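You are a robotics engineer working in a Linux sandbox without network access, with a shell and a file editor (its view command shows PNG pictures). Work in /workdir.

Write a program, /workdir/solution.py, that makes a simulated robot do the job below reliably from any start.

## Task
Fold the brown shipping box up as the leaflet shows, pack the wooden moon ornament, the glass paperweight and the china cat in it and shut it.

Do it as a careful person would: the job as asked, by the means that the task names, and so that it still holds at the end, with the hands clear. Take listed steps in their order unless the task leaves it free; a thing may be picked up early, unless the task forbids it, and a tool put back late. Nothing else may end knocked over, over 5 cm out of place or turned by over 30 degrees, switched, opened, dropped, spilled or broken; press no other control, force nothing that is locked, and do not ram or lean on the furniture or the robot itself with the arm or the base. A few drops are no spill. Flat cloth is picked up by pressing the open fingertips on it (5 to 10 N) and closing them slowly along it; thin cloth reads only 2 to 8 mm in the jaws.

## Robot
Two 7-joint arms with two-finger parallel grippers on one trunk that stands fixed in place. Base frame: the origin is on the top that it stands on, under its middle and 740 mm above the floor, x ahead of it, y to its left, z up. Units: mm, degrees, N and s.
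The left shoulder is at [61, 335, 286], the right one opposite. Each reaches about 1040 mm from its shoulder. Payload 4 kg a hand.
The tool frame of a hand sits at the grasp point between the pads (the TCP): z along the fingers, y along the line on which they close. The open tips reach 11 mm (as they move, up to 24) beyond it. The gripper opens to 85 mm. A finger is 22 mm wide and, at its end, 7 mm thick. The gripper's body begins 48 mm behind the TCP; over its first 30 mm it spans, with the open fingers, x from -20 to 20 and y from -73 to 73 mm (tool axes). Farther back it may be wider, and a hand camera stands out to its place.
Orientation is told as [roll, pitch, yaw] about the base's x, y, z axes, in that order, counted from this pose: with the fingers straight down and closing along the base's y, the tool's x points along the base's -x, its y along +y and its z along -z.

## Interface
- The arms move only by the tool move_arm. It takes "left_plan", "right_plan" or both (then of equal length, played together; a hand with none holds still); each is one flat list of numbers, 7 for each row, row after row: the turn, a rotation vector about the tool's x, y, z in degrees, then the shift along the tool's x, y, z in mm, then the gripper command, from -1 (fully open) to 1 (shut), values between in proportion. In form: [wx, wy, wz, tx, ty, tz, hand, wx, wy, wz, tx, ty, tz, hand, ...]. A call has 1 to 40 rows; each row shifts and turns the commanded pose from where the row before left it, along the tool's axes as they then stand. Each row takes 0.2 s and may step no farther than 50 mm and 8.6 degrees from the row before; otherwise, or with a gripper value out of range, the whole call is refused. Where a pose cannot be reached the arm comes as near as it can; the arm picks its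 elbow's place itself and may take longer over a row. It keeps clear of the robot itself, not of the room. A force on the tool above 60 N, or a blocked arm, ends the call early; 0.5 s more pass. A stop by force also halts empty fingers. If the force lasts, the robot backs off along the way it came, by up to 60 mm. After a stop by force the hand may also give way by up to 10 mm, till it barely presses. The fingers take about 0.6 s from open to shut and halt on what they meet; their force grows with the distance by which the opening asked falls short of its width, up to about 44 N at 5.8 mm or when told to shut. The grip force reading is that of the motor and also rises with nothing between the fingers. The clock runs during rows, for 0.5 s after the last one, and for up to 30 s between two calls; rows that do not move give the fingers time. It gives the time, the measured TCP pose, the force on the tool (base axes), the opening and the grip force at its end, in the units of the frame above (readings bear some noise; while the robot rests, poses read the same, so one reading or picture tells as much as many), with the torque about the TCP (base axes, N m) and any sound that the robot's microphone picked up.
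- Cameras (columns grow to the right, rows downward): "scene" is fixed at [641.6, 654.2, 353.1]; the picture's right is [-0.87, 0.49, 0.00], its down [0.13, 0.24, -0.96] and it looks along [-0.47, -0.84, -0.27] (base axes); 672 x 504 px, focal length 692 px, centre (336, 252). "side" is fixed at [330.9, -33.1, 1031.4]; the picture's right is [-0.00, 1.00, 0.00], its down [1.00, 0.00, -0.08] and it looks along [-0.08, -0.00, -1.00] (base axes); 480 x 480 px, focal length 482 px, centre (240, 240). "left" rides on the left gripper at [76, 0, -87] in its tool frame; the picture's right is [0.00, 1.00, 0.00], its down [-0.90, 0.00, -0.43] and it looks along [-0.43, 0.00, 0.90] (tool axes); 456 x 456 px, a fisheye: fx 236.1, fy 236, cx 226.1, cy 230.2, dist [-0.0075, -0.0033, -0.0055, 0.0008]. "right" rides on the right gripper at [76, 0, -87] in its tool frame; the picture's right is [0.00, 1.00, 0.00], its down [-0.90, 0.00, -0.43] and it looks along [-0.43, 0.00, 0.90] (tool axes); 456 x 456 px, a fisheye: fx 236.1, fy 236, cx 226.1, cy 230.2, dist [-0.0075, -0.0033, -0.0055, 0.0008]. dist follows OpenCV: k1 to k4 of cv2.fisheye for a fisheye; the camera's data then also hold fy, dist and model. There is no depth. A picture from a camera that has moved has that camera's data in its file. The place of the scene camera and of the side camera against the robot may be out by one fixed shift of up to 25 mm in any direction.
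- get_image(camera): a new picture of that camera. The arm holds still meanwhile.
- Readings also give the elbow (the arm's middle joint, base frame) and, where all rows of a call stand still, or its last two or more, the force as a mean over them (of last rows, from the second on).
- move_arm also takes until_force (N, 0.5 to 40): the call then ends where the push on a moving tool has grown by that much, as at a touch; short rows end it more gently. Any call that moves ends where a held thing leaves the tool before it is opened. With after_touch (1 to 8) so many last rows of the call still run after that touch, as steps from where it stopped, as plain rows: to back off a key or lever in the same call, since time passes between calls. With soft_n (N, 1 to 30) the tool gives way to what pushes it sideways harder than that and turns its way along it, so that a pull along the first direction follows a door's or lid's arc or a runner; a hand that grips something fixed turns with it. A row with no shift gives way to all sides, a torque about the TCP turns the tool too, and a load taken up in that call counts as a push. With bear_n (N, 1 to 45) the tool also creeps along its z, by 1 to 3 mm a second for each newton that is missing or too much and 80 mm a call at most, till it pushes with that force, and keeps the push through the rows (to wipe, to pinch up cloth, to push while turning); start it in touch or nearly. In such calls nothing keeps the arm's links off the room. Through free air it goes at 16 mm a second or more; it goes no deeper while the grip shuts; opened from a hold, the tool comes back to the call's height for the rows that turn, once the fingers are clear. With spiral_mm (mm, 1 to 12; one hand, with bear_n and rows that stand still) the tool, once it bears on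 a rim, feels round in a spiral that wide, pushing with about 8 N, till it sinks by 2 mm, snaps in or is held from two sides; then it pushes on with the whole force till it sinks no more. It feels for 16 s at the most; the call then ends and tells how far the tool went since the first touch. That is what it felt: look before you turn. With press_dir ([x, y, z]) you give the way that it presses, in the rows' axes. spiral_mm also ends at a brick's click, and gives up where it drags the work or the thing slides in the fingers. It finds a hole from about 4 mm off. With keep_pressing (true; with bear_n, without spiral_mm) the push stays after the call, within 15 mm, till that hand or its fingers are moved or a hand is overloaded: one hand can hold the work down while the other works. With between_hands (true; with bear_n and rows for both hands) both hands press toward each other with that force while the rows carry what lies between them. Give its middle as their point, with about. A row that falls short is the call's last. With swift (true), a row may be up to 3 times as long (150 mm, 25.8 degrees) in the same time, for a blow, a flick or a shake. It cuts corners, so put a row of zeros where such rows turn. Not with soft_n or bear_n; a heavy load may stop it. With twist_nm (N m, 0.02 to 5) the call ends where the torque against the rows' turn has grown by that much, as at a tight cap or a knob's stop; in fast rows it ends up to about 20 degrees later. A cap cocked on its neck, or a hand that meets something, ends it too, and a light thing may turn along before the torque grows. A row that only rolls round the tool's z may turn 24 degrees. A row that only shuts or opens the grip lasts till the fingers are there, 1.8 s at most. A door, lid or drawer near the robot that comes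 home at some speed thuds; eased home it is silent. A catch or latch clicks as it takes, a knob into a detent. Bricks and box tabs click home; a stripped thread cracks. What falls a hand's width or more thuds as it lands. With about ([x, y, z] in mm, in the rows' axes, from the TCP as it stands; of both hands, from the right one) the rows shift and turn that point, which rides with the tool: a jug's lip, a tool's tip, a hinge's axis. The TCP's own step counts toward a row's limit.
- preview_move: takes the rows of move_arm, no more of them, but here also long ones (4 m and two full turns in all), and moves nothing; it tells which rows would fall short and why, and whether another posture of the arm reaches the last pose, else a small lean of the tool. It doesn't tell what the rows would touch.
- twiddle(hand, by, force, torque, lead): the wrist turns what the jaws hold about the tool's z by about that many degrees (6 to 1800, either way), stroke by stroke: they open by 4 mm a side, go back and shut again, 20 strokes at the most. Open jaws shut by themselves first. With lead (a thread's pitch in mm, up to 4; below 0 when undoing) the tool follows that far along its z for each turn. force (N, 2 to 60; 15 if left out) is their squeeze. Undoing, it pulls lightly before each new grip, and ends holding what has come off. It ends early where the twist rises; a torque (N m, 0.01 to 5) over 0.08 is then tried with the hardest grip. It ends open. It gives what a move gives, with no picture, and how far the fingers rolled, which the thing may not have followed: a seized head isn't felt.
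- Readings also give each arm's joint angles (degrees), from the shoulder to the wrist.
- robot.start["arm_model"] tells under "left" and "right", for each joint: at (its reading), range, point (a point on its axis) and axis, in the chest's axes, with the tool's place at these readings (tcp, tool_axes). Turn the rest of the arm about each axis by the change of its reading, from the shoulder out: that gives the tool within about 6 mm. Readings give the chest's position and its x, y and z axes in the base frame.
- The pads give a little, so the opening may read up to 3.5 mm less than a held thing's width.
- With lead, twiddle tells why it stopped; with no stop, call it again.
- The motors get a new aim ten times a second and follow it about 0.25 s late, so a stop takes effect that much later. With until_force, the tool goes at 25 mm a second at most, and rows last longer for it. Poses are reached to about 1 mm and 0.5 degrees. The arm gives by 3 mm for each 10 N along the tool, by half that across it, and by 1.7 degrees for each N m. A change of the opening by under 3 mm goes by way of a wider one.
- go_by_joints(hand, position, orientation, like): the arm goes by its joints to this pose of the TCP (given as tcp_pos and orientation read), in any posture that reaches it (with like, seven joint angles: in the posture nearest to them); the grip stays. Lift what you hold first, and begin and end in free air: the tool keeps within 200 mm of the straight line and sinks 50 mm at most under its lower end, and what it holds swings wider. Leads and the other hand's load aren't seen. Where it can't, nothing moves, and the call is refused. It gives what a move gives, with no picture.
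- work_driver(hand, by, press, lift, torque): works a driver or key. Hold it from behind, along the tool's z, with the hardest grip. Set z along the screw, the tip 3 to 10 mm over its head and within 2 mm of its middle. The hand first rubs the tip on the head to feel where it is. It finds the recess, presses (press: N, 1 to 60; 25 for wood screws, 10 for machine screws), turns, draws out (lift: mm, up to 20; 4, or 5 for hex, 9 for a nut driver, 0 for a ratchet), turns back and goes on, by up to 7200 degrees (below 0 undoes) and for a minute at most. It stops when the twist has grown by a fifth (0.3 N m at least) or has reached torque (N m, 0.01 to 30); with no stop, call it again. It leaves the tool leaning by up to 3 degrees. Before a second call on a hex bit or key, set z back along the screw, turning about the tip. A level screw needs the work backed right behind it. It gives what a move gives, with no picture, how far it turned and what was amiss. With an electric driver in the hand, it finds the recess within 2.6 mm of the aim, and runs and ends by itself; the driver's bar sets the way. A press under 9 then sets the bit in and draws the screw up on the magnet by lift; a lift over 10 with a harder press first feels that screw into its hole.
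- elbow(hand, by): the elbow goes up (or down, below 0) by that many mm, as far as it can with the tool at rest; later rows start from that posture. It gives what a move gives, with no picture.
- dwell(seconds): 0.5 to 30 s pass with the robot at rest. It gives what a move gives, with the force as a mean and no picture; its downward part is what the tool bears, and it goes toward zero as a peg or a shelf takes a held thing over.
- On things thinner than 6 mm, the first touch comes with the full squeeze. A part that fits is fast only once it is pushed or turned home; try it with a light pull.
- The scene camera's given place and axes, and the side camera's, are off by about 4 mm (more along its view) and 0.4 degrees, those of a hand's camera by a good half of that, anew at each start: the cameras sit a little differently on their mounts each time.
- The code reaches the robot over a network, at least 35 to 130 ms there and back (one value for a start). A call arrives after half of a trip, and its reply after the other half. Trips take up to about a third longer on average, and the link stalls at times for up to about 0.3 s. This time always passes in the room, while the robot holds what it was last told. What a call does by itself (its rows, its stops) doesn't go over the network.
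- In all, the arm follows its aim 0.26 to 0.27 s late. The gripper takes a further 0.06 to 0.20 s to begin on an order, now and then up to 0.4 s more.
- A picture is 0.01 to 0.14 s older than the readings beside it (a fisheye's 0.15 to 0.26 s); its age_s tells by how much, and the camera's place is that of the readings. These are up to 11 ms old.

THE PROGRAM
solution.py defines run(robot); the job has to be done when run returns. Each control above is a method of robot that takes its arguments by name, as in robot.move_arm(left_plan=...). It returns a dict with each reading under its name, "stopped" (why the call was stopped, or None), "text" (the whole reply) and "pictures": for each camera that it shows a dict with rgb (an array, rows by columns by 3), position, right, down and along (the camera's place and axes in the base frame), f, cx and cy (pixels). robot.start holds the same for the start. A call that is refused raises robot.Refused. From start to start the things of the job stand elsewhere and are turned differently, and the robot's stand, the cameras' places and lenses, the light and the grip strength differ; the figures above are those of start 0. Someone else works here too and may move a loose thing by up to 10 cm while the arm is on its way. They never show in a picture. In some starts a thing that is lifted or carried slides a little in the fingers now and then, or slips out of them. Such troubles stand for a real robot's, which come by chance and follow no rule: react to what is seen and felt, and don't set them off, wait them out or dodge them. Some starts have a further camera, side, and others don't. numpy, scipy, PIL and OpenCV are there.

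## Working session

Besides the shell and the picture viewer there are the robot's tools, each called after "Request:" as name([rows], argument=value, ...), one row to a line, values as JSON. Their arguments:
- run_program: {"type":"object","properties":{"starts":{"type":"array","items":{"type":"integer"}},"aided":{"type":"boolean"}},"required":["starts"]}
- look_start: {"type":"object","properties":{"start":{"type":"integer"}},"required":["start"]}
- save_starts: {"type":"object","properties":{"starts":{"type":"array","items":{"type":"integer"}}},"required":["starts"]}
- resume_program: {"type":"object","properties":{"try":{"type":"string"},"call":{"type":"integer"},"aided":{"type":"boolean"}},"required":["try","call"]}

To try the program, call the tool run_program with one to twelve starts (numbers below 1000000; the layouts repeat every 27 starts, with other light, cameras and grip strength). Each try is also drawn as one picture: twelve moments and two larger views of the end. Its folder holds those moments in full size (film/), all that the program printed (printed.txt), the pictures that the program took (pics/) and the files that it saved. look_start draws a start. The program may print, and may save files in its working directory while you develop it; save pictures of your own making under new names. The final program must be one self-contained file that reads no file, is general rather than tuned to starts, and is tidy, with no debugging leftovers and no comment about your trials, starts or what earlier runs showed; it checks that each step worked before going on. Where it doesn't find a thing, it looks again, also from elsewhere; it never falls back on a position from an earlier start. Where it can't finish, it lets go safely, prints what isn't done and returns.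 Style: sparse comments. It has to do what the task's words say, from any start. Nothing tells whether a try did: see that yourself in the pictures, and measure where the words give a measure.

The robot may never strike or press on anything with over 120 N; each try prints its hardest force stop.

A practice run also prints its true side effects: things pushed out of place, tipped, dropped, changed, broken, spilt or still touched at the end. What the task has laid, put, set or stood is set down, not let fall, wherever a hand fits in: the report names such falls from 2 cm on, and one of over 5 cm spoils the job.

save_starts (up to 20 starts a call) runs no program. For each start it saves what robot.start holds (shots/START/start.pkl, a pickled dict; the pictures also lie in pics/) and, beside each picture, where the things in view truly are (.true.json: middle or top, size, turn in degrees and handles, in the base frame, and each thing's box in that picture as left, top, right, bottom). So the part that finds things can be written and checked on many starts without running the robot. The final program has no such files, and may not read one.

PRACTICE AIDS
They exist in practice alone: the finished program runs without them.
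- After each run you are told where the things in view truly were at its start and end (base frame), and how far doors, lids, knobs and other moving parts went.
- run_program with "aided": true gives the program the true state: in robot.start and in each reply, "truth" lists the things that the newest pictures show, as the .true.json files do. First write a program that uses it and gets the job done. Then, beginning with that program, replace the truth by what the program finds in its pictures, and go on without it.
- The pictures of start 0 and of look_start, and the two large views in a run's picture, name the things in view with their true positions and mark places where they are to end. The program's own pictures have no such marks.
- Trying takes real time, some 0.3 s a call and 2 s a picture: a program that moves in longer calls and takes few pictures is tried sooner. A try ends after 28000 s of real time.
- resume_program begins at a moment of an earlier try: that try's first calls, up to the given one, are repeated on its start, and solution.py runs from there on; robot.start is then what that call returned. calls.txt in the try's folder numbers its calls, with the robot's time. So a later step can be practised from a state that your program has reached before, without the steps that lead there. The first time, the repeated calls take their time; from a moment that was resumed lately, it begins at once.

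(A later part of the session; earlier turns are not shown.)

```bash
cd /workdir; ls; wc -l src/*.py; cat src/a_base.py src/b_model.py
```

```text
build.py
dev
last.sh
layouts.png
lg.sh
m1.png
m2.png
mont.py
pics
res.sh
runs
shots
solution.py
src
start0
xl.sh
xp.sh
  143 src/a_base.py
  154 src/b_model.py
  216 src/c_sight.py
  136 src/d_room.py
  124 src/e_robot.py
  223 src/f_plan.py
  722 src/g_steps.py
  319 src/h_job.py
 2037 total
"""Folds a mailer box up from its flat blank, packs three ornaments in it and shuts it.

Units: mm, degrees, N, s. A pose is (TCP position, tool axes). The box's own frame has its
origin under the middle of its floor, with the lid toward +y.
"""
import re
from functools import cached_property
from itertools import product
from types import SimpleNamespace

import cv2
import numpy as np
from scipy import ndimage
from scipy.sparse.csgraph import dijkstra
from scipy.spatial import cKDTree
from scipy.spatial.transform import Rotation

X, Y, UP = np.eye(3)
TIP = 23.8 * UP
OPEN_TIP = 10.5 * UP
WIDE = 85


class Trouble(Exception):
    """A step can't go on."""


# Geometry

def vec(*values):
    return np.array(values, float)


def norm(v):
    return np.linalg.norm(v, axis=-1)


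def unit(v):
    return v / np.maximum(norm(v), 1e-9)[..., None]


def dot(a, b):
    return (a * b).sum(-1)


def sind(angle):
    return np.sin(np.radians(angle))


def cosd(angle):
    return np.cos(np.radians(angle))


def wrap(angle):
    return (angle + 180) % 360 - 180


def bearing(v):
    return np.degrees(np.arctan2(v[..., 1], v[..., 0]))


def toward(angle, length=1):
    return vec(cosd(angle), sind(angle)) * length


def rotation(vectors):
    return Rotation.from_rotvec(np.radians(vectors).reshape(-1, 3)).as_matrix().reshape(*vectors.shape, 3)


def turn(axis, angle):
    return rotation(np.multiply.outer(angle, axis))


def twist(a, b):
    """The rotation vector from axes a to axes b, in a."""
    return Rotation.from_matrix(a.T @ b).as_rotvec(degrees=True)


def down(yaw, lean=(0, 0)):
    """Tool axes with the fingers down, the camera toward yaw and the wrist leaning toward lean."""
    return rotation(np.asarray(lean, float) @ [Y, -X]) @ turn(UP, yaw) * (1, -1, -1)


def yaw_and_lean(axes):
    back = -axes[:, 2]
    lean = unit(back[:2]) * np.degrees(np.arctan2(norm(back[:2]), back[2]))
    return bearing(rotation(lean @ [-Y, X]) @ axes[:, 0]), lean


def reach_to(point, yaw, lean=(0, 0), edge=(0, 0), end=TIP):
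    """The pose that puts the fingers' end, or the spot `edge` beside its middle, at a point."""
    axes = down(yaw, lean)
    return vec(*point) - axes @ (end + down(yaw).T @ vec(*edge, 0)), axes


def tip_of(pose):
    return pose[0] + pose[1] @ TIP


def shifted(pose, by):
    return pose[0] + by, pose[1]


def raised_to(pose, height):
    return shifted(pose, UP * max(0, height - tip_of(pose)[2]))


def stacked(poses):
    return np.array([p for p, _ in poses]), np.array([axes for _, axes in poses])


def between(start, poses, step=45, spin=8):
    """Poses at short steps along straight lines of the fingertips."""
    path = []
    for pose in poses:
        a, b, change = tip_of(start), tip_of(pose), twist(start[1], pose[1])
        count = int(max(norm(b - a) / step, norm(change) / spin) + .999) or 1
        for k in np.arange(1, count + 1) / count:
            axes = start[1] @ rotation(change * k)
            path.append((a + (b - a) * k - axes @ TIP, axes))
        start = pose
    return path


class Frame:
    """An upright frame on the table."""

    def __init__(self, x, y, yaw):
        self.origin, self.yaw, self.axes = vec(x, y, 0), yaw, turn(UP, yaw)

    def point(self, p):
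        return self.origin + np.asarray(p, float) @ self.axes.T

    def local(self, p):
        return (p - self.origin) @ self.axes

    def pose(self, pose):
        return self.point(pose[0]), self.axes @ pose[1]

    def inner(self, x, y, yaw):
        return Frame(*self.point([x, y, 0])[:2], self.yaw + yaw)


# The box

def both_sides(half):
    return half + [(-x, y) for x, y in reversed(half)]


def cut_pattern():
    """Each panel's parent, a point of its crease, its outward direction and its flat outline."""
    panels = {
        'floor': (None, (0, 0), (0, 1), both_sides([(99, -76.5), (99, 76.5)])),
        'front': ('floor', (0, -76.5), (0, -1), both_sides([(100.5, -121.5), (100.5, -76.5)])),
        'rim': ('front', (0, -121.5), (0, -1), both_sides([(98, -128.2), (98, -121.5)])),
        'inner': ('rim', (0, -128.2), (0, -1), both_sides([(38, -171), (40, -174), (68, -174), (71, -171), (94, -171), (96, -128.2)])),
        'back': ('floor', (0, 76.5), (0, 1), both_sides([(100.5, 76.5), (100.5, 121.5)])),
        'lid': ('back', (0, 121.5), (0, 1), both_sides([(95.5, 121.5), (95.5, 264.6)])),
        'flap': ('lid', (0, 264.6), (0, 1), both_sides([(91, 264.6), (78.2, 302.7)])),
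    }
    for s, tag in ((1, '+'), (-1, '-')):
        for name, parent, crease, outward, outline in (
                ('side', 'floor', (99, 0), (1, 0), [(99, -74.5), (144.5, -74.5), (144.5, 74.5), (99, 74.5)]),
                ('front ear', 'side' + tag, (0, -73.5), (0, -1),
                 [(102, -73.5), (102, -131.3), (132, -131.3), (142.7, -112), (142.7, -73.5)]),
                ('back ear', 'side' + tag, (0, 73.2), (0, 1),
                 [(102, 73.2), (142.6, 73.2), (142.6, 108), (132, 126.5), (102, 126.5)]),
                ('wing', 'lid', (94.6, 0), (1, 0),
                 [(94.6, 127), (108.5, 136), (122.5, 151.5), (131.7, 170), (131.7, 245.3), (94.6, 259.5)])):
            panels[name + tag] = (parent, (s * crease[0], crease[1]), (s * outward[0], outward[1]),
                                  [(s * x, y) for x, y in outline])
    return panels


def along_outline(outline, spacing):
    """Evenly spread points of an outline at half the card's thickness, and the directions there."""
    points, tangents = [], []
    corners = [vec(x, y, 1.5) for x, y in outline]
    for a, b in zip(corners, corners[1:] + corners[:1]):
        count = max(1, round(norm(b - a) / spacing))
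        points += [a + (b - a) * (k + .5) / count for k in range(count)]
        tangents += [unit(b - a)] * count
    return np.array(points), np.array(tangents)


def closed_outline(outline, spacing):
    corners = [vec(x, y, 1.5) for x, y in outline]
    return np.vstack([np.linspace(a, b, int(norm(b - a) / spacing) + 1, endpoint=False)
                      for a, b in zip(corners, corners[1:] + corners[:1])])


PANELS = cut_pattern()
EDGES = {name: along_outline(panel[3], 7) for name, panel in PANELS.items()}
OUTLINES = {name: closed_outline(panel[3], 16) for name, panel in PANELS.items()}


class Box(Frame):
    """The box's place and the angles of its creases (0 is flat)."""

    def __init__(self, x, y, yaw, angles=None):
        super().__init__(x, y, yaw)
        self.angles = dict.fromkeys(PANELS, 0.) | (angles or {})
        self.place = vec(x, y, yaw)

    def folded(self, angles):
        return Box(*self.place, self.angles | angles)

    def moved(self, place):
        return Box(*place, self.angles)

    def panels(self):
        """For each panel, the turn and shift that take it from the flat blank to where it is."""
        placed = {None: (self.axes, self.origin)}
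        for name, (parent, crease, outward, _) in PANELS.items():
            axes, origin = placed[parent]
            fold, pivot = turn(np.cross(vec(*outward, 0), UP), self.angles[name]), vec(*crease, 1.5)
            placed[name] = axes @ fold, origin + axes @ (pivot - fold @ pivot)
        del placed[None]
        return placed

    def outlines(self):
        return {name: OUTLINES[name] @ axes.T + origin for name, (axes, origin) in self.panels().items()}

    def cloud(self):
        """Points on the edges and faces of all panels."""
        points = []
        for outline in self.outlines().values():
            middle = outline.mean(0)
            points += [outline, (2 * outline[::2] + middle) / 3, (outline[::4] + 2 * middle) / 3]
        return np.vstack(points)

    def raised(self):
        points = self.cloud()
        return points[points[:, 2] > 8]


# The robot, as spheres

UPPER_ARM, FOREARM, WRIST = 420.8, 314.4, 309.5
SHOULDERS = {1: vec(60, 330, 286), -1: vec(60, -330, 286)}
ARM_RADII = vec(48, 48, 50, 54, 52, 52)


def hand_spheres(gap):
    """Rows of x, y, z and radius in the tool frame, up to the wrist."""
    k = gap / WIDE
    finger = [(0, gap / 2 + 3 * k, 14 - 13 * k, 11), (0, 3 + 47 * k, -4 - 14 * k, 13),
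              (0, 14 + 36 * k, -30 - 10 * k, 21), (0, 36 + 14 * k, -63, 23), (55, 25, -160, 26)]
    middle = [(0, 0, -74, 30), (0, 0, -110, 43), (0, 0, -150, 46), (80, 0, -90, 26),
              (0, 0, -200, 48), (0, 0, -255, 50), (0, 0, -WRIST, 54)]
    return np.array(finger + [(x, -y, z, r) for x, y, z, r in finger] + middle)


def hand_at(p, axes, gap):
    spheres = hand_spheres(gap)
    return p[..., None, :] + spheres[:, :3] @ np.swapaxes(axes, -1, -2), spheres[:, 3]


def arm_at(side, p, axes, gap, elbow=None):
    """An arm's sphere centres and radii, and how far it is from its joints' ends, in about mm."""
    shoulder, along = SHOULDERS[side], axes[..., 2]
    wrist = p - WRIST * along
    span, out = norm(wrist - shoulder), unit(wrist - shoulder)
    across = unit(np.cross(UP, out))
    if elbow is None:
        c = np.clip((UPPER_ARM ** 2 + span ** 2 - FOREARM ** 2) / (2 * UPPER_ARM * span), -1, 1)[..., None]
        elbow = shoulder + UPPER_ARM * (c * out + np.sqrt(1 - c * c) * np.cross(out, across))
    forearm = unit(wrist - elbow)
    bend_axis = np.cross(forearm, along)
    bend_axis = unit(bend_axis * np.sign(dot(bend_axis, across) + 1e-9)[..., None])
    roll = np.degrees(np.arccos(np.clip(-dot(bend_axis, axes[..., 1]), -1, 1)))
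    bend = np.degrees(np.arccos(np.clip(dot(forearm, along), -1, 1)))
    slack = np.min([span - 244, 715 - span, 158 - roll, 2 * (115 - bend), 8 + bend * .7], axis=0)
    links = [wrist + (elbow - wrist) * k for k in (.25, .5, .75, 1)]
    links += [elbow + (shoulder - elbow) * k for k in (.22, .45)]
    centres, radii = hand_at(p, axes, gap)
    return np.concatenate([centres, np.stack(links, -2)], -2), np.r_[radii, ARM_RADII], slack


def trunk_spheres():
    spheres = [(0, 0, z, 47) for z in (0, 25, 55)] + [(x, 0, 106, 28) for x in range(-90, 51, 20)]
    spheres += [(-.12 * (z - 100), 0, z, 30) for z in range(130, 720, 30)]
    for x, y, _ in SHOULDERS.values():
        spheres += [(x, y, z, 49 if z < 220 else 66) for z in range(0, 301, 25)]
    return np.array(spheres, float)


TRUNK = trunk_spheres()


def apart(a, a_radii, b, b_radii=0):
    """The least gap between two sets of spheres."""
    squares = dot(a, a)[..., :, None] + dot(b, b)[..., None, :] - 2 * a @ np.swapaxes(b, -1, -2)
    gaps = np.sqrt(np.maximum(squares, 0)) - a_radii[:, None] - b_radii
    return gaps.min((-1, -2), initial=999)
```

```bash
cd /workdir; cat src/d_room.py src/e_robot.py
```

```text
# The ornaments

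def rounded(length, width, rings):
    return np.array([(*toward(angle, size) * (length / 2, width / 2), z) for z, size in rings for angle in range(0, 360, 20)])


def ornaments():
    """Their hulls, the turns after which they look alike, their colours against the table's and their spots in the box."""
    keys = 'name', 'width', 'hull', 'turns', 'red', 'yellow', 'slot'
    return [SimpleNamespace(**dict(zip(keys, values)), place=None, packed=False) for values in (
        ('wooden moon ornament', 48, vec(*product((-24, 24), (-24, 24), (0, 28))), 90, (.24, 1.2), (.1, .9), (-56, -14)),
        ('glass paperweight', 48, rounded(48, 48, ((0, 1), (10, 1), (22, .8), (30, .35))), 10, (-.7, -.06), (-1.5, -.24), (56, -14)),
        ('china cat', 40, rounded(55, 40, ((0, .75), (12, 1), (22, .7), (27, .3))), 180, (.045, .2), (-.07, .035), (0, 32)))]


def disc(radius):
    reach = np.arange(-int(radius), int(radius) + 1)
    return (np.hypot(*np.meshgrid(reach, reach)) <= radius).astype(np.uint8)


def coloured_like(view, ornament):
    red, yellow = view.tints(1)
    mask = (red > ornament.red[0]) & (red < ornament.red[1]) & (yellow > ornament.yellow[0]) & (yellow < ornament.yellow[1])
    return cv2.morphologyEx(mask.astype(np.uint8), cv2.MORPH_OPEN, disc(1.5))


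def find_ornament(views, ornament, box, allowed=None):
    """The lone patch that is most like the ornament in colour and size: how like, and where it is."""
    cell = 4
    grid = table_grid(cell, 16)
    hits, seen = plan_view(views, [coloured_like(view, ornament) for view in views], grid)
    plain, _ = plan_view(views, [view.bare_table() | (view.silhouette(box) > 0) for view in views], grid)

    def share(count, inner, outer):
        window = disc(outer / cell).astype(np.float32)
        if inner:
            window -= np.pad(disc(inner / cell), int(outer / cell) - int(inner / cell))
        total, whole = (cv2.filter2D(a.astype(np.float32), -1, window) for a in (count, seen))
        return total / np.maximum(whole, .8 * window.sum())

    score = share(hits, 0, ornament.width / 2) * (.5 + .5 * share(plain, 44, 60)) - share(hits, 36, 48)
    if allowed:
        score[~allowed(grid)] = 0
    i, j = np.unravel_index(score.argmax(), score.shape)
    return score[i, j], Frame(*grid[i, j, :2], 0)


def fit_ornament(views, ornament, place):
    """Refines an ornament's place and turn by its outline. Also returns the share of it that shows its colour."""
    masks = [coloured_like(view, ornament) * view.clear for view in views]

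    def overlap(state):
        hull = Frame(*state).point(ornament.hull)
        shapes = [view.fill([cv2.convexHull(view.project(hull).astype(np.float32))[:, 0]]) * view.clear for view in views]
        inside, area = sum(np.count_nonzero(a & b) for a, b in zip(shapes, masks)), sum(map(np.count_nonzero, shapes))
        return inside - .4 * area, inside / max(area, 100)

    state = vec(*place.origin[:2], place.yaw)
    for size in (8, 4, 2, 2, 1, 1):
        state = max((state + vec(x, y, 0) * size for x, y in product((0, -1, 1), repeat=2)), key=overlap)
        turns = range(0, ornament.turns, 10) if size > 2 else (0, -2 * size, 2 * size)
        state = max((state + vec(0, 0, angle) for angle in turns), key=overlap)
    return overlap(state)[1], Frame(*state)


# The room

def open_ground(view, box):
    """Where a picture shows the table or the flat blank, in patches too large to be gaps in print."""
    blank = cv2.dilate(view.silhouette(box), disc(6))
    patches = ndimage.label(cv2.morphologyEx(view.bare_table().astype(np.uint8) | blank, cv2.MORPH_OPEN, disc(4)))[0]
    return (patches > 0) & (np.bincount(patches.ravel())[patches] > 2500)


class Room:
    """Where the table ends, and how far any point is from the things on it and from the robot's trunk.

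    Until it is mapped, all the room counts as filled to the height of the tallest things.
    """
    CELL, TALLEST, REACH = 10, 270, 500

    def __init__(self):
        self.ground = table_grid(self.CELL, 0)
        self.axes = np.ix_(self.ground[:, 0, 0], self.ground[0, :, 1], np.arange(0., 700, self.CELL))
        self.trunk = self.distances(TRUNK)
        self.things = np.broadcast_to(self.axes[2] - self.TALLEST, self.trunk.shape)
        self.front = 0
        self.set_loose([])

    def distances(self, spheres):
        field = np.full([axis.size for axis in self.axes], 999, np.float32)
        for *centre, radius in spheres:
            squares = [np.float32(axis - c) ** 2 for axis, c in zip(self.axes, centre)]
            np.minimum(field, np.sqrt(sum(squares)) - np.float32(radius), field)
        return field

    def set_loose(self, spots):
        self.furniture = np.minimum(self.things, self.distances([(x, y, 8, 34) for x, y, _ in spots]))
        self.everything = np.minimum(self.furniture, self.trunk)

    def map(self, views, box, spots):
        """Whatever isn't bare table is a thing, as tall as no picture disproves."""
        masks = [open_ground(view, box) for view in views]
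        hits, seen = plan_view(views, masks, self.ground)
        bare = (hits > 0) & (hits >= .4 * seen)
        feet = [(vec(20, 0), 105), (vec(-60, 0), 80)] + [(shoulder, 105) for shoulder in SHOULDERS.values()]
        for place, radius in [(spot, 60) for spot in spots] + feet:
            bare |= norm(self.ground[..., :2] - place[:2]) < radius
        specks = ndimage.label(~bare)[0]
        bare |= np.bincount(specks.ravel())[specks] < 14
        patches = ndimage.label(cv2.morphologyEx(bare.astype(np.uint8), cv2.MORPH_OPEN, disc(2)))[0]
        bare = patches == np.bincount(patches[patches > 0]).argmax()
        xs, ys, zs = (axis.ravel() for axis in self.axes)
        fronts = np.where(bare, xs[:, None], 0).max(0)[np.abs(ys) < 380]
        self.front = max(np.median(fronts), np.percentile(fronts, 80) - 30) + self.CELL / 2

        blocked, levels = ~bare & (xs < self.front - 35)[:, None], zs[zs <= self.TALLEST]
        clear, _ = plan_view(views, masks, self.ground[blocked][:, None] + levels[:, None] * UP)
        solid, top = np.full((2, *bare.shape), -1.)
        solid[blocked] = np.where(clear.cumsum(1) <= (clear[:, :1] > 0), levels, 0).max(1)
        top[blocked] = np.where(clear == 0, levels, 0).max(1)
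        heights = np.maximum(solid, ndimage.grey_opening(top, 7))
        heights[:, ~bare.any(0)] = np.inf
        if self.front > self.REACH:
            heights[xs > self.front + self.CELL] = np.inf
        self.things = ndimage.distance_transform_edt(zs > heights[..., None]).astype(np.float32) * self.CELL
        self.set_loose(spots)

    def distance(self, points, field=None):
        index = np.moveaxis((points - self.ground[0, 0]) / self.CELL, -1, 0)
        return ndimage.map_coordinates(self.everything if field is None else field, index, order=1, mode='nearest')

    def margin(self, side, p, axes, gap):
        """How much room an arm has at these poses, and its spheres there."""
        centres, radii, slack = arm_at(side, p, axes, gap)
        return np.minimum((self.distance(centres) - radii).min(-1), slack), centres, radii
# Moving and feeling

def shortfalls(reply):
    """The rows that a reply says fall short, and by how much (a degree counts as 2 mm)."""
    found = re.findall(r'row (\d+):[^()]*?short by ([\d.]+) mm and ([\d.]+) degrees', reply['text'])
    return [(int(row), max(float(mm), 2 * float(degrees))) for row, mm, degrees in found]


class Arm:
    """One arm's readings, and the pose and opening that it was last told."""

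    def __init__(self, name, side, reply):
        self.name, self.side, self.camera = name, side, Camera()
        self.read(reply)
        self.aim, self.opening = self.pose, min(self.gap, WIDE)
        self.pressing = self.carrying = False

    def read(self, reply):
        def reading(key):
            return np.array(reply[f'{self.name}_{key}'], float)

        axes = Rotation.from_euler('xyz', reading('orientation'), degrees=True).as_matrix() * (-1, 1, -1)
        self.pose, self.elbow, self.gap = (reading('tcp_pos'), axes), reading('elbow'), float(reading('finger_gap'))
        self.force = reading('mean force' if f'{self.name}_mean force' in reply else 'contact_force')

    @property
    def lag(self):
        return self.pose[0] - self.aim[0]

    def spheres(self):
        return arm_at(self.side, *self.pose, self.gap, self.elbow)[:2]

    def rows(self, path):
        rows = []
        for (p, axes), (q, turned) in zip([self.aim] + path, path):
            rows += [*twist(axes, turned), *(axes.T @ (q - p)), 1 - 2 * self.opening / WIDE]
        return [float(value) for value in rows]


class Hands:
    """The robot's controls, in terms of poses in the base frame."""

    def __init__(self, robot):
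        self.robot, self.clicks = robot, 0
        self.arms = {1: Arm('left', 1, robot.start), -1: Arm('right', -1, robot.start)}

    def call(self, control, **arguments):
        try:
            reply = getattr(self.robot, control)(**arguments)
        except self.robot.Refused as refusal:
            raise Trouble(f'a call was refused ({refusal})') from refusal
        if 'left_tcp_pos' in reply:
            for arm in self.arms.values():
                arm.read(reply)
        self.clicks += sum(line.count('click') for line in reply['text'].split('\n') if line.startswith('heard'))
        return reply

    def play(self, paths, rest=2, **options):
        """Plays the arms' paths together. Returns whether a touch that was asked for ended them."""
        count = max(map(len, paths.values())) + rest
        paths = {arm: path + path[-1:] * (count - len(path)) for arm, path in paths.items()}
        reply = self.call('move_arm', **{arm.name + '_plan': arm.rows(path[:40]) for arm, path in paths.items()}, **options)
        stop, short = reply['stopped'], shortfalls(reply)
        for arm, path in paths.items():
            arm.aim = arm.pose if stop or short else path[:40][-1]
        if stop and 'changed by as much' in stop:
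            return True
        if stop and ('held thing left' not in stop or any(arm.carrying for arm in paths)):
            raise Trouble(stop)
        if any(miss > 12 for _, miss in short):
            raise Trouble('a pose was out of reach')
        done = int(re.search(r'row (\d+)', stop)[1]) if stop else min((row for row, _ in short), default=40)
        return done < count and self.play({arm: between(arm.aim, path[done:]) for arm, path in paths.items()}, 0, **options)

    def move(self, arm, *poses, step=45, spin=8, **options):
        return self.play({arm: between(arm.aim, poses, step, spin)}, **options)

    def dwell(self, seconds):
        self.call('dwell', seconds=seconds)

    def grip(self, arm, opening):
        arm.opening = opening
        self.play({arm: [arm.aim]}, rest=3)

    def touch(self, arm, pose, above=9, below=7, force=3):
        """Lowers the hand onto what is expected at pose. Returns how far above that it touched."""
        self.move(arm, shifted(pose, (above + 14) * UP), shifted(pose, above * UP), step=30, rest=1)
        if not self.move(arm, shifted(pose, -below * UP), step=3, until_force=force):
            raise Trouble('the hand felt nothing where it should have')
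        return arm.pose[0][2] - pose[0][2]

    def press(self, arm, force, path=None):
        """Bears down, along a path if one is given, and keeps the push."""
        arm.pressing = True
        self.play({arm: path or [arm.aim] * 2}, bear_n=force, keep_pressing=True,
                  press_dir=[float(value) for value in -arm.aim[1][2]])

    def lift(self, arm, height):
        if arm.pressing:
            self.move(arm, shifted(arm.aim, 40 * UP), step=20)
            arm.aim, arm.pressing = arm.pose, False
        if tip_of(arm.aim)[2] < height - 1:
            self.move(arm, raised_to(arm.aim, height), step=35)

    def reaches(self, paths):
        """Whether the robot's own check lets the arms follow these paths."""
        count = max(map(len, paths.values()))
        picks = np.linspace(0, count - 1, min(count, 40)).round().astype(int)
        plans = {arm.name + '_plan': arm.rows([path[min(k, len(path) - 1)] for k in picks]) for arm, path in paths.items()}
        return all(miss < 8 for _, miss in shortfalls(self.call('preview_move', **plans)))

    def raise_elbow(self, arm):
        top = arm_at(arm.side, *arm.pose, 0)[0][-3]
        if norm(top - arm.elbow) > 60 and top[2] - arm.elbow[2] > 6:
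            self.call('elbow', hand=arm.name, by=min(200, top[2] - arm.elbow[2] + 10))
            arm.aim = arm.pose

    def look(self, *arms):
        views = []
        for arm in arms or self.arms.values():
            picture = self.call('get_image', camera=arm.name)['pictures'][arm.name]
            own, other = (np.column_stack(self.arms[side].spheres()) for side in (arm.side, -arm.side))
            views.append(View(picture, arm.camera, np.vstack([TRUNK, other, own[[0, 5, -2, -1]]])))
        return views
```

```bash
cd /workdir; cat src/f_plan.py src/h_job.py
```

```text
# Planning

AMPLE, FAIR, LEAST = 20, 6, -9
BEYOND_FINGERS = np.r_[2:5, 7:17]


def styles(**choices):
    """All combinations of the choices, each of which maps its values to what they cost."""
    return [SimpleNamespace(**dict(zip(choices, values)), cost=sum(choices[key][v] for key, v in zip(choices, values)))
            for values in product(*choices.values())]


def leans(*sizes):
    return {(0, 0): 0} | {tuple(toward(angle, size)): size * size / 200 for size in sizes for angle in range(0, 360, 45)}


def tilts(*sizes):
    return {0: 0} | {sign * size: size * size / 90 for size in sizes for sign in (1, -1)}


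def any_yaw(spacing):
    return dict.fromkeys(range(0, 360, spacing), 0)


class Role:
    """The ways that one hand may take its part in a step, each as key poses in the box's frame."""

    def __init__(self, ways, path, card=(), gap=0, with_box=True, bears=False):
        p, axes = stacked([stacked(path(way)) for way in ways])
        centres, radii = hand_at(p, axes, gap)
        near = np.arange(len(radii)) if bears else BEYOND_FINGERS
        clear = np.full(len(ways), 99.)
        if len(card):
            clear = (cKDTree(card).query(centres[..., near, :])[0] - radii[near]).min((1, 2)) + 16
        keep = np.flatnonzero(clear > min(22 if bears else 14, clear.max() - 4))
        self.ways, self.p, self.axes = [ways[k] for k in keep], p[keep], axes[keep]
        self.gap, self.with_box, self.bears, self.limits = gap, with_box, bears, {1: AMPLE, -1: AMPLE}
        self.costs = np.array([way.cost for way in self.ways]) + np.maximum(AMPLE - clear[keep], 0) / 4

    def rate(self, side, box, room, arm=None):
        """Each way's margin, cost and spheres with this arm."""
        p, axes = (box.point(self.p), box.axes @ self.axes) if self.with_box else (self.p, self.axes)
        margins, centres, radii = room.margin(side, p, axes, self.gap)
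        costs = self.costs
        if self.bears:
            margins = np.minimum(margins, room.front - 20 - tip_of((p, axes))[..., 0])
        if arm:
            costs = costs + norm(p[:, 0] - arm.aim[0]) / 300 + np.linalg.norm(axes[:, 0] - arm.aim[1], axis=(1, 2)) / 3
        return SimpleNamespace(margins=np.minimum(margins.min(1), self.limits[side]), costs=costs, centres=centres, radii=radii)


def parking(side):
    return [reach_to((x, side * y, 330), side * yaw) for x, y, yaw in
            ((370, 200, -60), (340, 290, -45), (370, 420, -45), (130, 660, 0), (470, 260, -90))]


PARKED = {side: Role(styles(spot=dict(enumerate([0, 0, 1, 2, 2]))), lambda way: [parking(side)[way.spot]], with_box=False)
          for side in (1, -1)}


def arrange(step, box, room, arms=None):
    """The best choice of arms and ways for a step with the box where it is."""
    best = SimpleNamespace(score=-999, margin=-999)
    for side in (1, -1):
        work = step.work.rate(side, box, room, arms and arms[side])
        if (work.margins - work.costs).max() < max(best.score, -45):
            best.score = max(best.score, min(-45, work.margins.max()) - 20)
            continue
        role = step.help or PARKED[-side]
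        helper = role.rate(-side, box, room, arms and arms[-side])
        margins = np.minimum(np.minimum(work.margins[:, None], helper.margins), step.hands_apart)
        costs = work.costs[:, None] + helper.costs
        order = np.argsort(costs - margins, axis=None)[:96]
        for batch in np.array_split(order, max(1, len(order) // 8)):
            w, h = np.unravel_index(batch, costs.shape)
            if (margins - costs)[w[0], h[0]] <= best.score:
                break
            gaps = apart(work.centres[w][:, :, None], work.radii, helper.centres[h][:, None], helper.radii).min((1, 2))
            least = np.minimum(margins[w, h], gaps)
            k = (least - costs[w, h]).argmax()
            if least[k] - costs[w[k], h[k]] > best.score:
                best = SimpleNamespace(score=least[k] - costs[w[k], h[k]], margin=least[k], side=side,
                                       work=step.work.ways[w[k]], help=role.ways[h[k]])
    return best


def setting(step, box, room):
    """How much room the card itself has for a step, and how well the table bears it."""
    clear = room.distance(box.point(step.swept)).min(initial=99) + 8
    return min(clear, room.front - box.point(step.footing)[:, 0].max())


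def prospect(step, box, room):
    margin = setting(step, box, room)
    return margin - 20 if margin < LEAST else min(margin, arrange(step, box, room).score)


class Slides:
    """The places to which the box can slide, and the ways there. Only by a standing wall can it be turned."""
    CELL = vec(20, 20, 10)

    def __init__(self, box, room):
        own = box.moved((0, 0, 0))
        self.box, self.room = box, room
        self.outline, self.standing = np.vstack(list(own.outlines().values()))[::2], own.raised()[::2]
        self.free = vec(1, 1, len(self.standing) > 0)
        cells = vec(*product(range(-20, 21), range(-36, 37), range(-18, 19) if self.free[2] else (0,)))
        places = box.place + cells[norm(cells).argsort()] * self.CELL
        places = np.vstack([box.place, places[1:][(np.abs(places[1:, :2] - (200, 0)) < (220, 400)).all(1)]])
        gaps = np.concatenate([self.gaps(part) for part in np.array_split(places, 20)])
        self.gap = gaps[0]
        keep = self.enough(places, gaps)
        self.places, self.tree = places[keep], cKDTree(places[keep] / self.CELL)
        links = self.tree.sparse_distance_matrix(self.tree, 1.8, output_type='coo_matrix')
        links.data *= 1 + np.maximum(24 - gaps[keep][links.col], 0) / 12
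        self.lengths, self.previous = dijkstra(links, indices=0, return_predecessors=True)

    def gaps(self, places):
        axes, origins = np.swapaxes(turn(UP, places[:, 2]), 1, 2), (places * (1, 1, 0))[:, None]
        return np.min([self.room.distance(origins + self.outline @ axes, self.room.furniture).min(1),
                       self.room.distance(origins + self.standing @ axes, self.room.trunk).min(1, initial=99),
                       2 * (self.room.front - 60 - places[:, 0])], 0)

    def enough(self, places, gaps):
        return gaps >= np.minimum(11, self.gap - 2 + 3 * norm((places - self.box.place) / self.CELL))

    def nearest(self, place):
        return self.tree.query(place / self.CELL)[1]

    def way_to(self, place):
        way, k = [self.box.place + (place - self.box.place) * self.free], self.nearest(place)
        while (k := self.previous[k]) > 0:
            way.append(self.places[k])
        return np.array([self.box.place, *reversed(way)]) if self.lengths[self.nearest(place)] < np.inf else None

    def targets(self, groups):
        """Places, best first: good for one of the next steps, and for many after it."""
        values, firsts = {}, {}

        def rate(places):
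            places = np.array([place for place in places if tuple(place) not in values]).reshape(-1, 3)
            for place in places[self.enough(places, self.gaps(places))] if len(places) else ():
                there, length = Frame(*place), self.lengths[self.nearest(place)]
                if length < np.inf and abs(place[1]) < 400:
                    scores = (score for group in groups for score in sorted((prospect(step, there, self.room) for step in group), reverse=True))
                    least = firsts[tuple(place)] = next(scores)
                    value = 5 * min(least, 14) - length
                    while least > 0:
                        least = min(least, next(scores, 0))
                        value += np.clip(least, 0, 14)
                    values[tuple(place)] = value
            return sorted(values, key=values.get, reverse=True)

        reached = np.flatnonzero(self.lengths < np.inf)
        order = reached[np.argsort(np.random.default_rng(0).random(len(reached)) * (self.lengths[reached] + 6))]
        for count in (500, 2000):
            ranked = rate(self.places[order[:count]])
            for seeds, size in ((5, 1), (4, 1), (3, 1), (2, .5), (1, .5), (1, .3)):
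                ranked = rate([seed + move * self.CELL * self.free * size for seed in ranked[:seeds] for move in np.r_[np.eye(3), -np.eye(3)]])
            if firsts[ranked[0]] > 0:
                break
        return [(vec(*place), firsts[place]) for place in ranked]


def as_state(side, pose):
    """A pose as fingertip position, yaw and lean, with the yaw counted the way the wrist can turn."""
    yaw, lean = yaw_and_lean(pose[1])
    outward = bearing(pose[0] - WRIST * pose[1][:, 2] - SHOULDERS[side])
    return np.r_[tip_of(pose), outward + wrap(yaw - outward), lean]


def as_poses(states):
    axes = down(states[..., 3], states[..., 4:])
    return states[..., :3] - axes @ TIP, axes


def route(side, start, goal, gap, room, card, other, load=False):
    """A free way for one arm, as poses at short steps, or None. A load is kept low."""
    a, b = as_state(side, start), as_state(side, goal)
    floor, tree = min(a[2], b[2]), cKDTree(card) if len(card) else None
    pace = vec(45, 45, 40, 8, 8, 8)

    def rate(ways):
        states = (ways[:, :-1, None] + np.linspace(0, 1, 11)[:, None] * np.diff(ways, axis=1)[:, :, None]).reshape(len(ways), -1, 6)
        p, axes = as_poses(states)
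        margins, centres, radii = room.margin(side, p, axes, gap)
        margins = np.minimum(margins, apart(centres, radii, *other))
        if load:
            centres, radii = np.concatenate([p[:, :, None], centres], 2), np.r_[26, radii]
            margins = np.minimum(margins, room.distance(p) - 30)
        if tree:
            margins = np.minimum(margins, (tree.query(centres[:, :, :17], distance_upper_bound=90)[0] - radii[:17]).min(-1))
        from_ends = [margins[:, k, None] - 1 + norm((states - end) / pace) * 6 for k, end in ((0, a), (-1, b))]
        wanted = np.minimum(np.minimum(*from_ends), 14 if load else 22)
        lack = np.maximum(wanted - margins, 0)
        rows = (np.abs(np.diff(ways, axis=1)) / pace).max(-1).sum(1)
        fit = (margins > np.minimum(wanted, 8) - 4).all(1)
        return rows + 2 * lack.max(1) + 3 * lack.mean(1) + 100 * ~fit + load * states[..., 2].mean(1) / 3, fit

    ways = []
    for height, bulge in product((0, 70, 130, 200, 270, 340), (None, 270, 340, 420)):
        first, last = (np.r_[end[:2], max(end[2], height), end[3:]] for end in (a, b))
        middle = (first + last) / 2
        if bulge:
            headings = [bearing(end[:3] - SHOULDERS[side]) for end in (a, b)]
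            middle[:2] = SHOULDERS[side][:2] + toward(np.mean(headings), bulge)
        ways.append([a, first, middle, last, b])
    ways, chance = np.array(ways), np.random.default_rng(0)
    costs, fit = rate(ways)
    for attempt in range(14):
        order = costs.argsort()[:6]
        ways, costs, fit = ways[order], costs[order], fit[order]
        if fit[0] and attempt >= (5 if load else 0):
            break
        tried = np.repeat(ways, 12, 0)
        tried[:, 1:-1] += chance.normal(size=(len(tried), 3, 6)) * pace * chance.uniform(.1, 1.5, (len(tried), 3, 1)) * (1, 1, 1, 2, .8, .8)
        tried[:, 1:-1, 2], tried[..., 4:] = np.maximum(tried[:, 1:-1, 2], floor), np.clip(tried[..., 4:], -50, 50)
        ways, (costs, fit) = np.vstack([ways, tried]), (np.r_[old, new] for old, new in zip((costs, fit), rate(tried)))
    if not fit[costs.argmin()]:
        return None
    way = ways[costs.argmin()]
    states = [np.linspace(u, v, int((np.abs(v - u) / pace).max()) + 2)[1:] for u, v in zip(way, way[1:]) if norm(v - u) > 1]
    return between(start, list(zip(*as_poses(np.vstack(states))))) if states else [goal]
class Slide(Step):
    """Slides the box through these places: by a standing wall, or else by pressing on the flat blank."""

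    def __init__(self, box, places):
        self.box, self.places = box, places
        walls = {(s * (99 + 35 * cosd(box.angles['side' + tag])), y): abs(y) / 30 for s, tag in ((1, '+'), (-1, '-'))
                 for y in (0, 35, -35) if 68 < box.angles['side' + tag] < 112}
        if box.angles['inner'] > 80:
            walls |= {(x, -73): abs(x) / 40 for x in (0, 50, -50)}
        self.pinch, self.gap = bool(walls), 28 if walls else WIDE
        ways = styles(spot=walls or {(0, 0): .5, (0, 50): 0, (0, -50): 1, (0, 190): 3},
                      turn=any_yaw(180 if walls else 90), lean=tilts(15, 30, 42))
        self.work = Role(ways, self.path, gap=self.gap, with_box=False, bears=not walls)

    def poses(self, way, places):
        yaw = way.turn + 90 * (self.pinch and way.spot[1] != -73)
        z, end = (30 + abs(way.lean) / 7, TIP) if self.pinch else (3 + abs(way.lean) / 5.5, OPEN_TIP)
        pose = reach_to((*way.spot, z), yaw, toward(yaw, way.lean), end=end)
        return [Frame(*place).pose(pose) for place in places]

    def path(self, way):
        poses = self.poses(way, [*self.places[:-1:2], self.places[-1]])
        return [raised_to(poses[0], HOVER), *poses, raised_to(poses[-1], HOVER)]

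    def motion(self, job, arm, way):
        start, *path = self.poses(way, [job.box.place, *self.places[1:]])
        if self.pinch:
            job.move(arm, raised_to(start, 62), step=25, rest=1)
            if job.move(arm, start, step=5, until_force=5):
                raise Trouble('a finger came down on the wall')
            job.grip(arm, 0)
            if arm.gap > 1:
                job.move(arm, *path, step=15, spin=5.1)
                job.box = job.box.moved(self.places[-1])
            job.grip(arm, self.gap)
        else:
            job.touch(arm, start)
            job.press(arm, 7)
            job.press(arm, 7, between(arm.aim, [shifted(arm.aim, pose[0] - start[0]) for pose in path], 15))
            job.box = job.box.moved((*self.places[-1, :2], job.box.yaw))


# The job

class Job(Hands):
    """Keeps track of the room, the box and the ornaments, and sees the steps through."""

    def __init__(self, robot):
        super().__init__(robot)
        self.room, self.box, self.ornaments, self.views = Room(), None, ornaments(), []

    def note(self, *a, **k):
        pass

    def travel(self, goals):
        """Takes the hands to these poses by free ways, parking them first if they are in each other's way."""
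        legs = [(arm, pose) for arm, pose in goals.items() if norm(pose[0] - arm.aim[0]) + norm(twist(pose[1], arm.aim[1])) > 2]
        if not legs:
            return
        idle = [arm for arm in self.arms.values() if not arm.pressing and not arm.carrying]
        asides = [[(arm, spot)] for arm in idle for spot in parking(arm.side)]
        asides += [[(arm, parking(arm.side)[k]) for arm in arms] for k in (1, 0, 2) for arms in (idle, idle[::-1])]
        orders = [legs, legs[::-1]][:len(legs)] + [aside + sorted(goals.items(), key=lambda leg: leg[0] is aside[0][0]) for aside in asides if aside]
        for order in orders:
            paths = self.routes(order, len(goals) == 2)
            if paths and self.follow(paths):
                for arm in goals:
                    self.raise_elbow(arm)
                return
        raise Trouble('there is no free way for the hands')

    def routes(self, legs, paired):
        """The paths for these moves, one after another. Hands that are meant to work together may end up close."""
        poses, spheres = {arm: arm.aim for arm in self.arms.values()}, {arm: arm.spheres() for arm in self.arms.values()}
        card, paths = self.box.raised() if self.box else (), []
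        for k, (arm, pose) in enumerate(legs, 1):
            gap, other = arm.gap if arm.carrying else max(arm.opening, arm.gap), spheres[self.arms[-arm.side]]
            margin, *there = self.room.margin(arm.side, *pose, gap)
            if margin < LEAST - 6 or apart(*there, *other) < (LEAST - 6 if paired and k == len(legs) else 12):
                return None
            paths.append((arm, route(arm.side, poses[arm], pose, gap, self.room, card, other, arm.carrying)))
            if not paths[-1][1]:
                return None
            poses[arm], spheres[arm] = pose, there
        return paths

    def follow(self, paths):
        """Plays the paths, two of them at once where the arms stay well apart. Returns whether they could be followed."""
        if len(paths) == 2 and paths[0][0] is not paths[1][0]:
            count = max(len(path) for _, path in paths)
            spheres = [arm_at(arm.side, *stacked(path + path[-1:] * (count - len(path))), max(arm.gap, arm.opening))[:2] for arm, path in paths]
            if apart(*spheres[0], *spheres[1]).min() > 22 and self.reaches(dict(paths)):
                self.play(dict(paths))
                return True
        for k, (arm, path) in enumerate(paths):
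            if not self.reaches({arm: path}):
                for each in self.arms.values():
                    self.raise_elbow(each)
                if not self.reaches({arm: path}):
                    return False
            self.play({arm: between(arm.aim, path)}, rest=2 * (k == len(paths) - 1))
        return True

    def clear_of(self, arm, poses):
        """A parking place for the other hand that leaves this arm free at these poses."""
        rated = PARKED[-arm.side].rate(-arm.side, None, self.room, self.arms[-arm.side])
        gaps = apart(rated.centres, rated.radii, *arm_at(arm.side, *stacked(poses), WIDE)[:2]).min(1)
        return parking(-arm.side)[(np.minimum(rated.margins, gaps - 20) - rated.costs).argmax()]

    def hold(self, arm, pose, force):
        """Presses the box down and sees where that has left it."""
        if abs(self.touch(arm, self.box.pose(pose), above=12) - 1) > 8:
            raise Trouble('the holding hand met something unexpected')
        self.press(arm, force)
        if self.locate(self.look()) > 25:
            raise Trouble('the box has shifted')

    def put_down(self, arm):
        """Lowers whatever a hand still holds till it stands, and opens."""
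        if arm.carrying and arm.gap > 25:
            self.move(arm, shifted(arm.aim, (2 - tip_of(arm.aim)[2]) * UP), step=5, until_force=3)
        arm.carrying = False
        self.grip(arm, max(60, min(arm.gap + 14, WIDE)))

    def lookouts(self):
        """Views from further out along the table, one after another."""
        lid_side = 1 if cosd(self.box.yaw) > 0 else -1
        for side, spot in product((lid_side, -lid_side), (2, 3)):
            yield from self.views_from(self.arms[side], parking(side)[spot])

    def views_from(self, arm, pose):
        if self.room.margin(arm.side, *pose, arm.gap)[0] > 25:
            try:
                self.travel({arm: pose})
            except Trouble:
                return
            yield self.look(arm)

    def survey(self):
        """Finds the blank and the ornaments, learns the cameras' mounts from the blank and maps the room."""
        for arm in self.arms.values():
            arm.opening = 0
        self.play({arm: between(arm.aim, [raised_to(arm.aim, 330)]) for arm in self.arms.values()})
        views, match = [], 0
        for k, (x, y, yaw) in enumerate(((370, 200, 0), (330, 150, -90), (300, 110, -170), (430, 150, -130), (380, 290, -130))):
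            if k < 3 or match < .55:
                self.travel({arm: reach_to((x, y * side, 330), yaw * side) for side, arm in self.arms.items()})
                views += self.look()
            if k >= 2 and match < .55:
                learn_colours(views[2:])
                match, self.box = find_box(views, Box(0, 0, 0))
        if match < .4:
            raise Trouble('the flat box is nowhere in sight')
        learn_colours(views, self.box)
        self.box = fit_box(views, self.box, {}, calibrate=True)[0]
        self.take_stock(views)
        side = 1 if cosd(self.box.yaw) > 0 else -1
        for x, y, yaw in ((370, 420, -90), (130, 660, 0)):
            views += next(self.views_from(self.arms[side], reach_to((x, y * side, 330), yaw * side)), [])
        self.box = fit_box(views, self.box, {}, calibrate=True, reaches=(5, 4))[0]
        self.take_stock(views)

    def take_stock(self, views):
        for ornament in self.ornaments:
            match, place = find_ornament(views, ornament, self.box, self.off_the_card)
            ornament.place = fit_ornament(views, ornament, place)[1] if match > .25 else None
        self.room.map(views, self.box, [ornament.place.origin for ornament in self.ornaments if ornament.place])

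    def off_the_card(self, points):
        return np.abs((self.box.local(points)[..., :2] - (0, 65)) / (130, 230)).max(-1) > 1

    def update_room(self, but=None):
        self.room.set_loose([ornament.place.origin for ornament in self.ornaments
                             if ornament.place and not ornament.packed and ornament is not but])

    def sight(self, ornament, views):
        """Updates an ornament's place from views that should show it; it may have been moved or dropped."""
        last = ornament.place
        share, ornament.place = fit_ornament(views, ornament, last)
        if share < .55:
            match, place = find_ornament(views, ornament, self.box, lambda points: norm(points - last.origin) < 170)
            share, ornament.place = fit_ornament(views, ornament, place) if match > .2 else (0, None)
        self.note('sight', name=ornament.name, share=share, place=ornament.place)
        if share < .4:
            ornament.place = None
        return ornament.place

    def search(self, ornament):
        side = 1 if cosd(self.box.yaw) > 0 else -1
        arm = self.arms[side]
        for x, y, yaw in ((330, 150, -90), (300, 110, -170), (370, 420, -90), (130, 660, 0), (370, 420, 170)):
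            for views in self.views_from(arm, reach_to((x, y * side, 330), yaw * side)):
                match, place = find_ornament(views, ornament, self.box)
                if match > .4:
                    ornament.place = fit_ornament(views, ornament, place)[1]
                    return ornament.place
        raise Trouble(f'the {ornament.name} is nowhere in sight')

    def locate(self, views, far=False):
        """Fits the box to new views. Returns how far it is from where it was thought to be."""
        before, self.views = self.box, views
        loose = {name: 5 for name, angle in before.angles.items() if abs(angle) > 3}
        box, share = fit_box(views, before, loose)
        if share < .5 or far:
            other, better = fit_box(views, find_box(views, before, before.yaw + np.arange(-36, 37, 3))[1], loose)
            box, share = (other, better) if better > share + .05 else (box, share)
        self.note('locate', box=box, share=share)
        if share < .25:
            raise Trouble('the box is not where it was')
        self.box = box
        return norm((box.place - before.place) * (1, 1, 2))

    def choose(self, options):
        """Which of these sets of crease angles the last views agree with best. The box takes it on."""
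        scores = [sum(view.agreement(self.box.folded(angles)) for view in self.views)
                  - sum(abs(angle - self.box.angles[name]) for name, angle in angles.items()) for angles in options]
        self.note('choose', scores=np.array(scores) - max(scores))
        self.box = self.box.folded(options[np.argmax(scores)])
        self.locate(self.views)
        return np.argmax(scores)

    def measure(self, panel, angles):
        self.choose([{panel: angle} for angle in (self.box.angles[panel], *angles)])
        return self.box.angles[panel]

    def begin(self, plan, starts, opening):
        worker, helper = self.arms[plan.side], self.arms[-plan.side]
        worker.opening, helper.opening = opening, 0
        self.travel({helper: starts[1] or parking(-plan.side)[plan.help.spot], worker: starts[0]})
        return self.locate(self.look()) < 15

    def lift_hands(self, first):
        for side in (first, -first):
            self.lift(self.arms[side], HOVER)

    def slide_toward(self, place):
        """Slides the box as far toward a place as one hand can take it in one go."""
        way = Slides(self.box, self.room).way_to(place)
        counts = () if way is None else sorted({max(2, round(len(way) * share)) for share in (1, .8, .6, .4, .2, 0)}, reverse=True)
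        legs = [Slide(self.box, way[:count]) for count in counts]
        for wanted in (8, LEAST):
            for slide in legs:
                plan = arrange(slide, self.box, self.room, self.arms)
                if plan.margin > wanted:
                    self.note('slide', place=place, stop=slide.places[-1], plan=plan)
                    if self.begin(plan, (slide.path(plan.work)[0], None), slide.gap):
                        slide.motion(self, self.arms[plan.side], plan.work)
                        self.lift(self.arms[plan.side], HOVER + 50)
                        self.locate(self.look(), far=True)
                    return True
        return False

    def make_room(self, groups):
        """Picks the next step, sliding the box to a better place first if it needs one."""
        def score(step):
            return prospect(step, self.box, self.room)

        for step in sum(groups, []):
            step.consider(self)
        now = max(map(score, groups[0]))
        for place, promise in Slides(self.box, self.room).targets(groups)[:4] if now < FAIR else ():
            self.note('place', place=place, promise=promise, now=now, step=groups[0][0].name)
            slides = 0
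            while slides < 7 and promise > now + 2 and self.slide_toward(place):
                slides += 1
                off = norm((place - self.box.place) * (1, 1, 2 * (len(self.box.raised()) > 0)))
                if off < 6 or off < 25 and max(map(score, groups[0])) > min(FAIR, promise - 2):
                    break
            if slides:
                break
        return max(groups[0], key=score)

    def work_through(self, groups):
        """Does the groups of steps in their order, taking each step off once it is done."""
        while groups:
            failures = 0
            while groups[0]:
                try:
                    step = self.make_room(groups)
                    if step.attempt(self):
                        groups[0].remove(step)
                        continue
                except Trouble as trouble:
                    print(f'Before {groups[0][0].name}: {trouble}.')
                    self.recover()
                failures += 1
                if failures > 4:
                    raise Trouble('repeated tries failed')
            groups.pop(0)

    def withdraw(self):
        for arm in self.arms.values():
            if arm.carrying or arm.gap > arm.opening + 1:
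                self.put_down(arm)
        self.lift_hands(1 if self.arms[-1].pressing else -1)
        self.travel({arm: reach_to((330, 170 * side, 330), -100 * side) for side, arm in self.arms.items()})

    def recover(self):
        try:
            self.withdraw()
            self.locate(self.look(), far=True)
        except Trouble as trouble:
            print(f'While looking again: {trouble}.')


def run(robot):
    job, groups = Job(robot), None
    try:
        job.survey()
        groups = all_steps(job.ornaments)
        job.work_through(groups)
        print('The box is folded, packed and shut.')
    except Trouble as trouble:
        left = ', '.join(step.name for group in groups for step in group) if groups else 'the whole job'
        print(f'Stopped, as {trouble}. Not done: {left}.')
    try:
        job.withdraw()
    except Trouble as trouble:
        print(f'The hands could not be drawn back, as {trouble}.')
```

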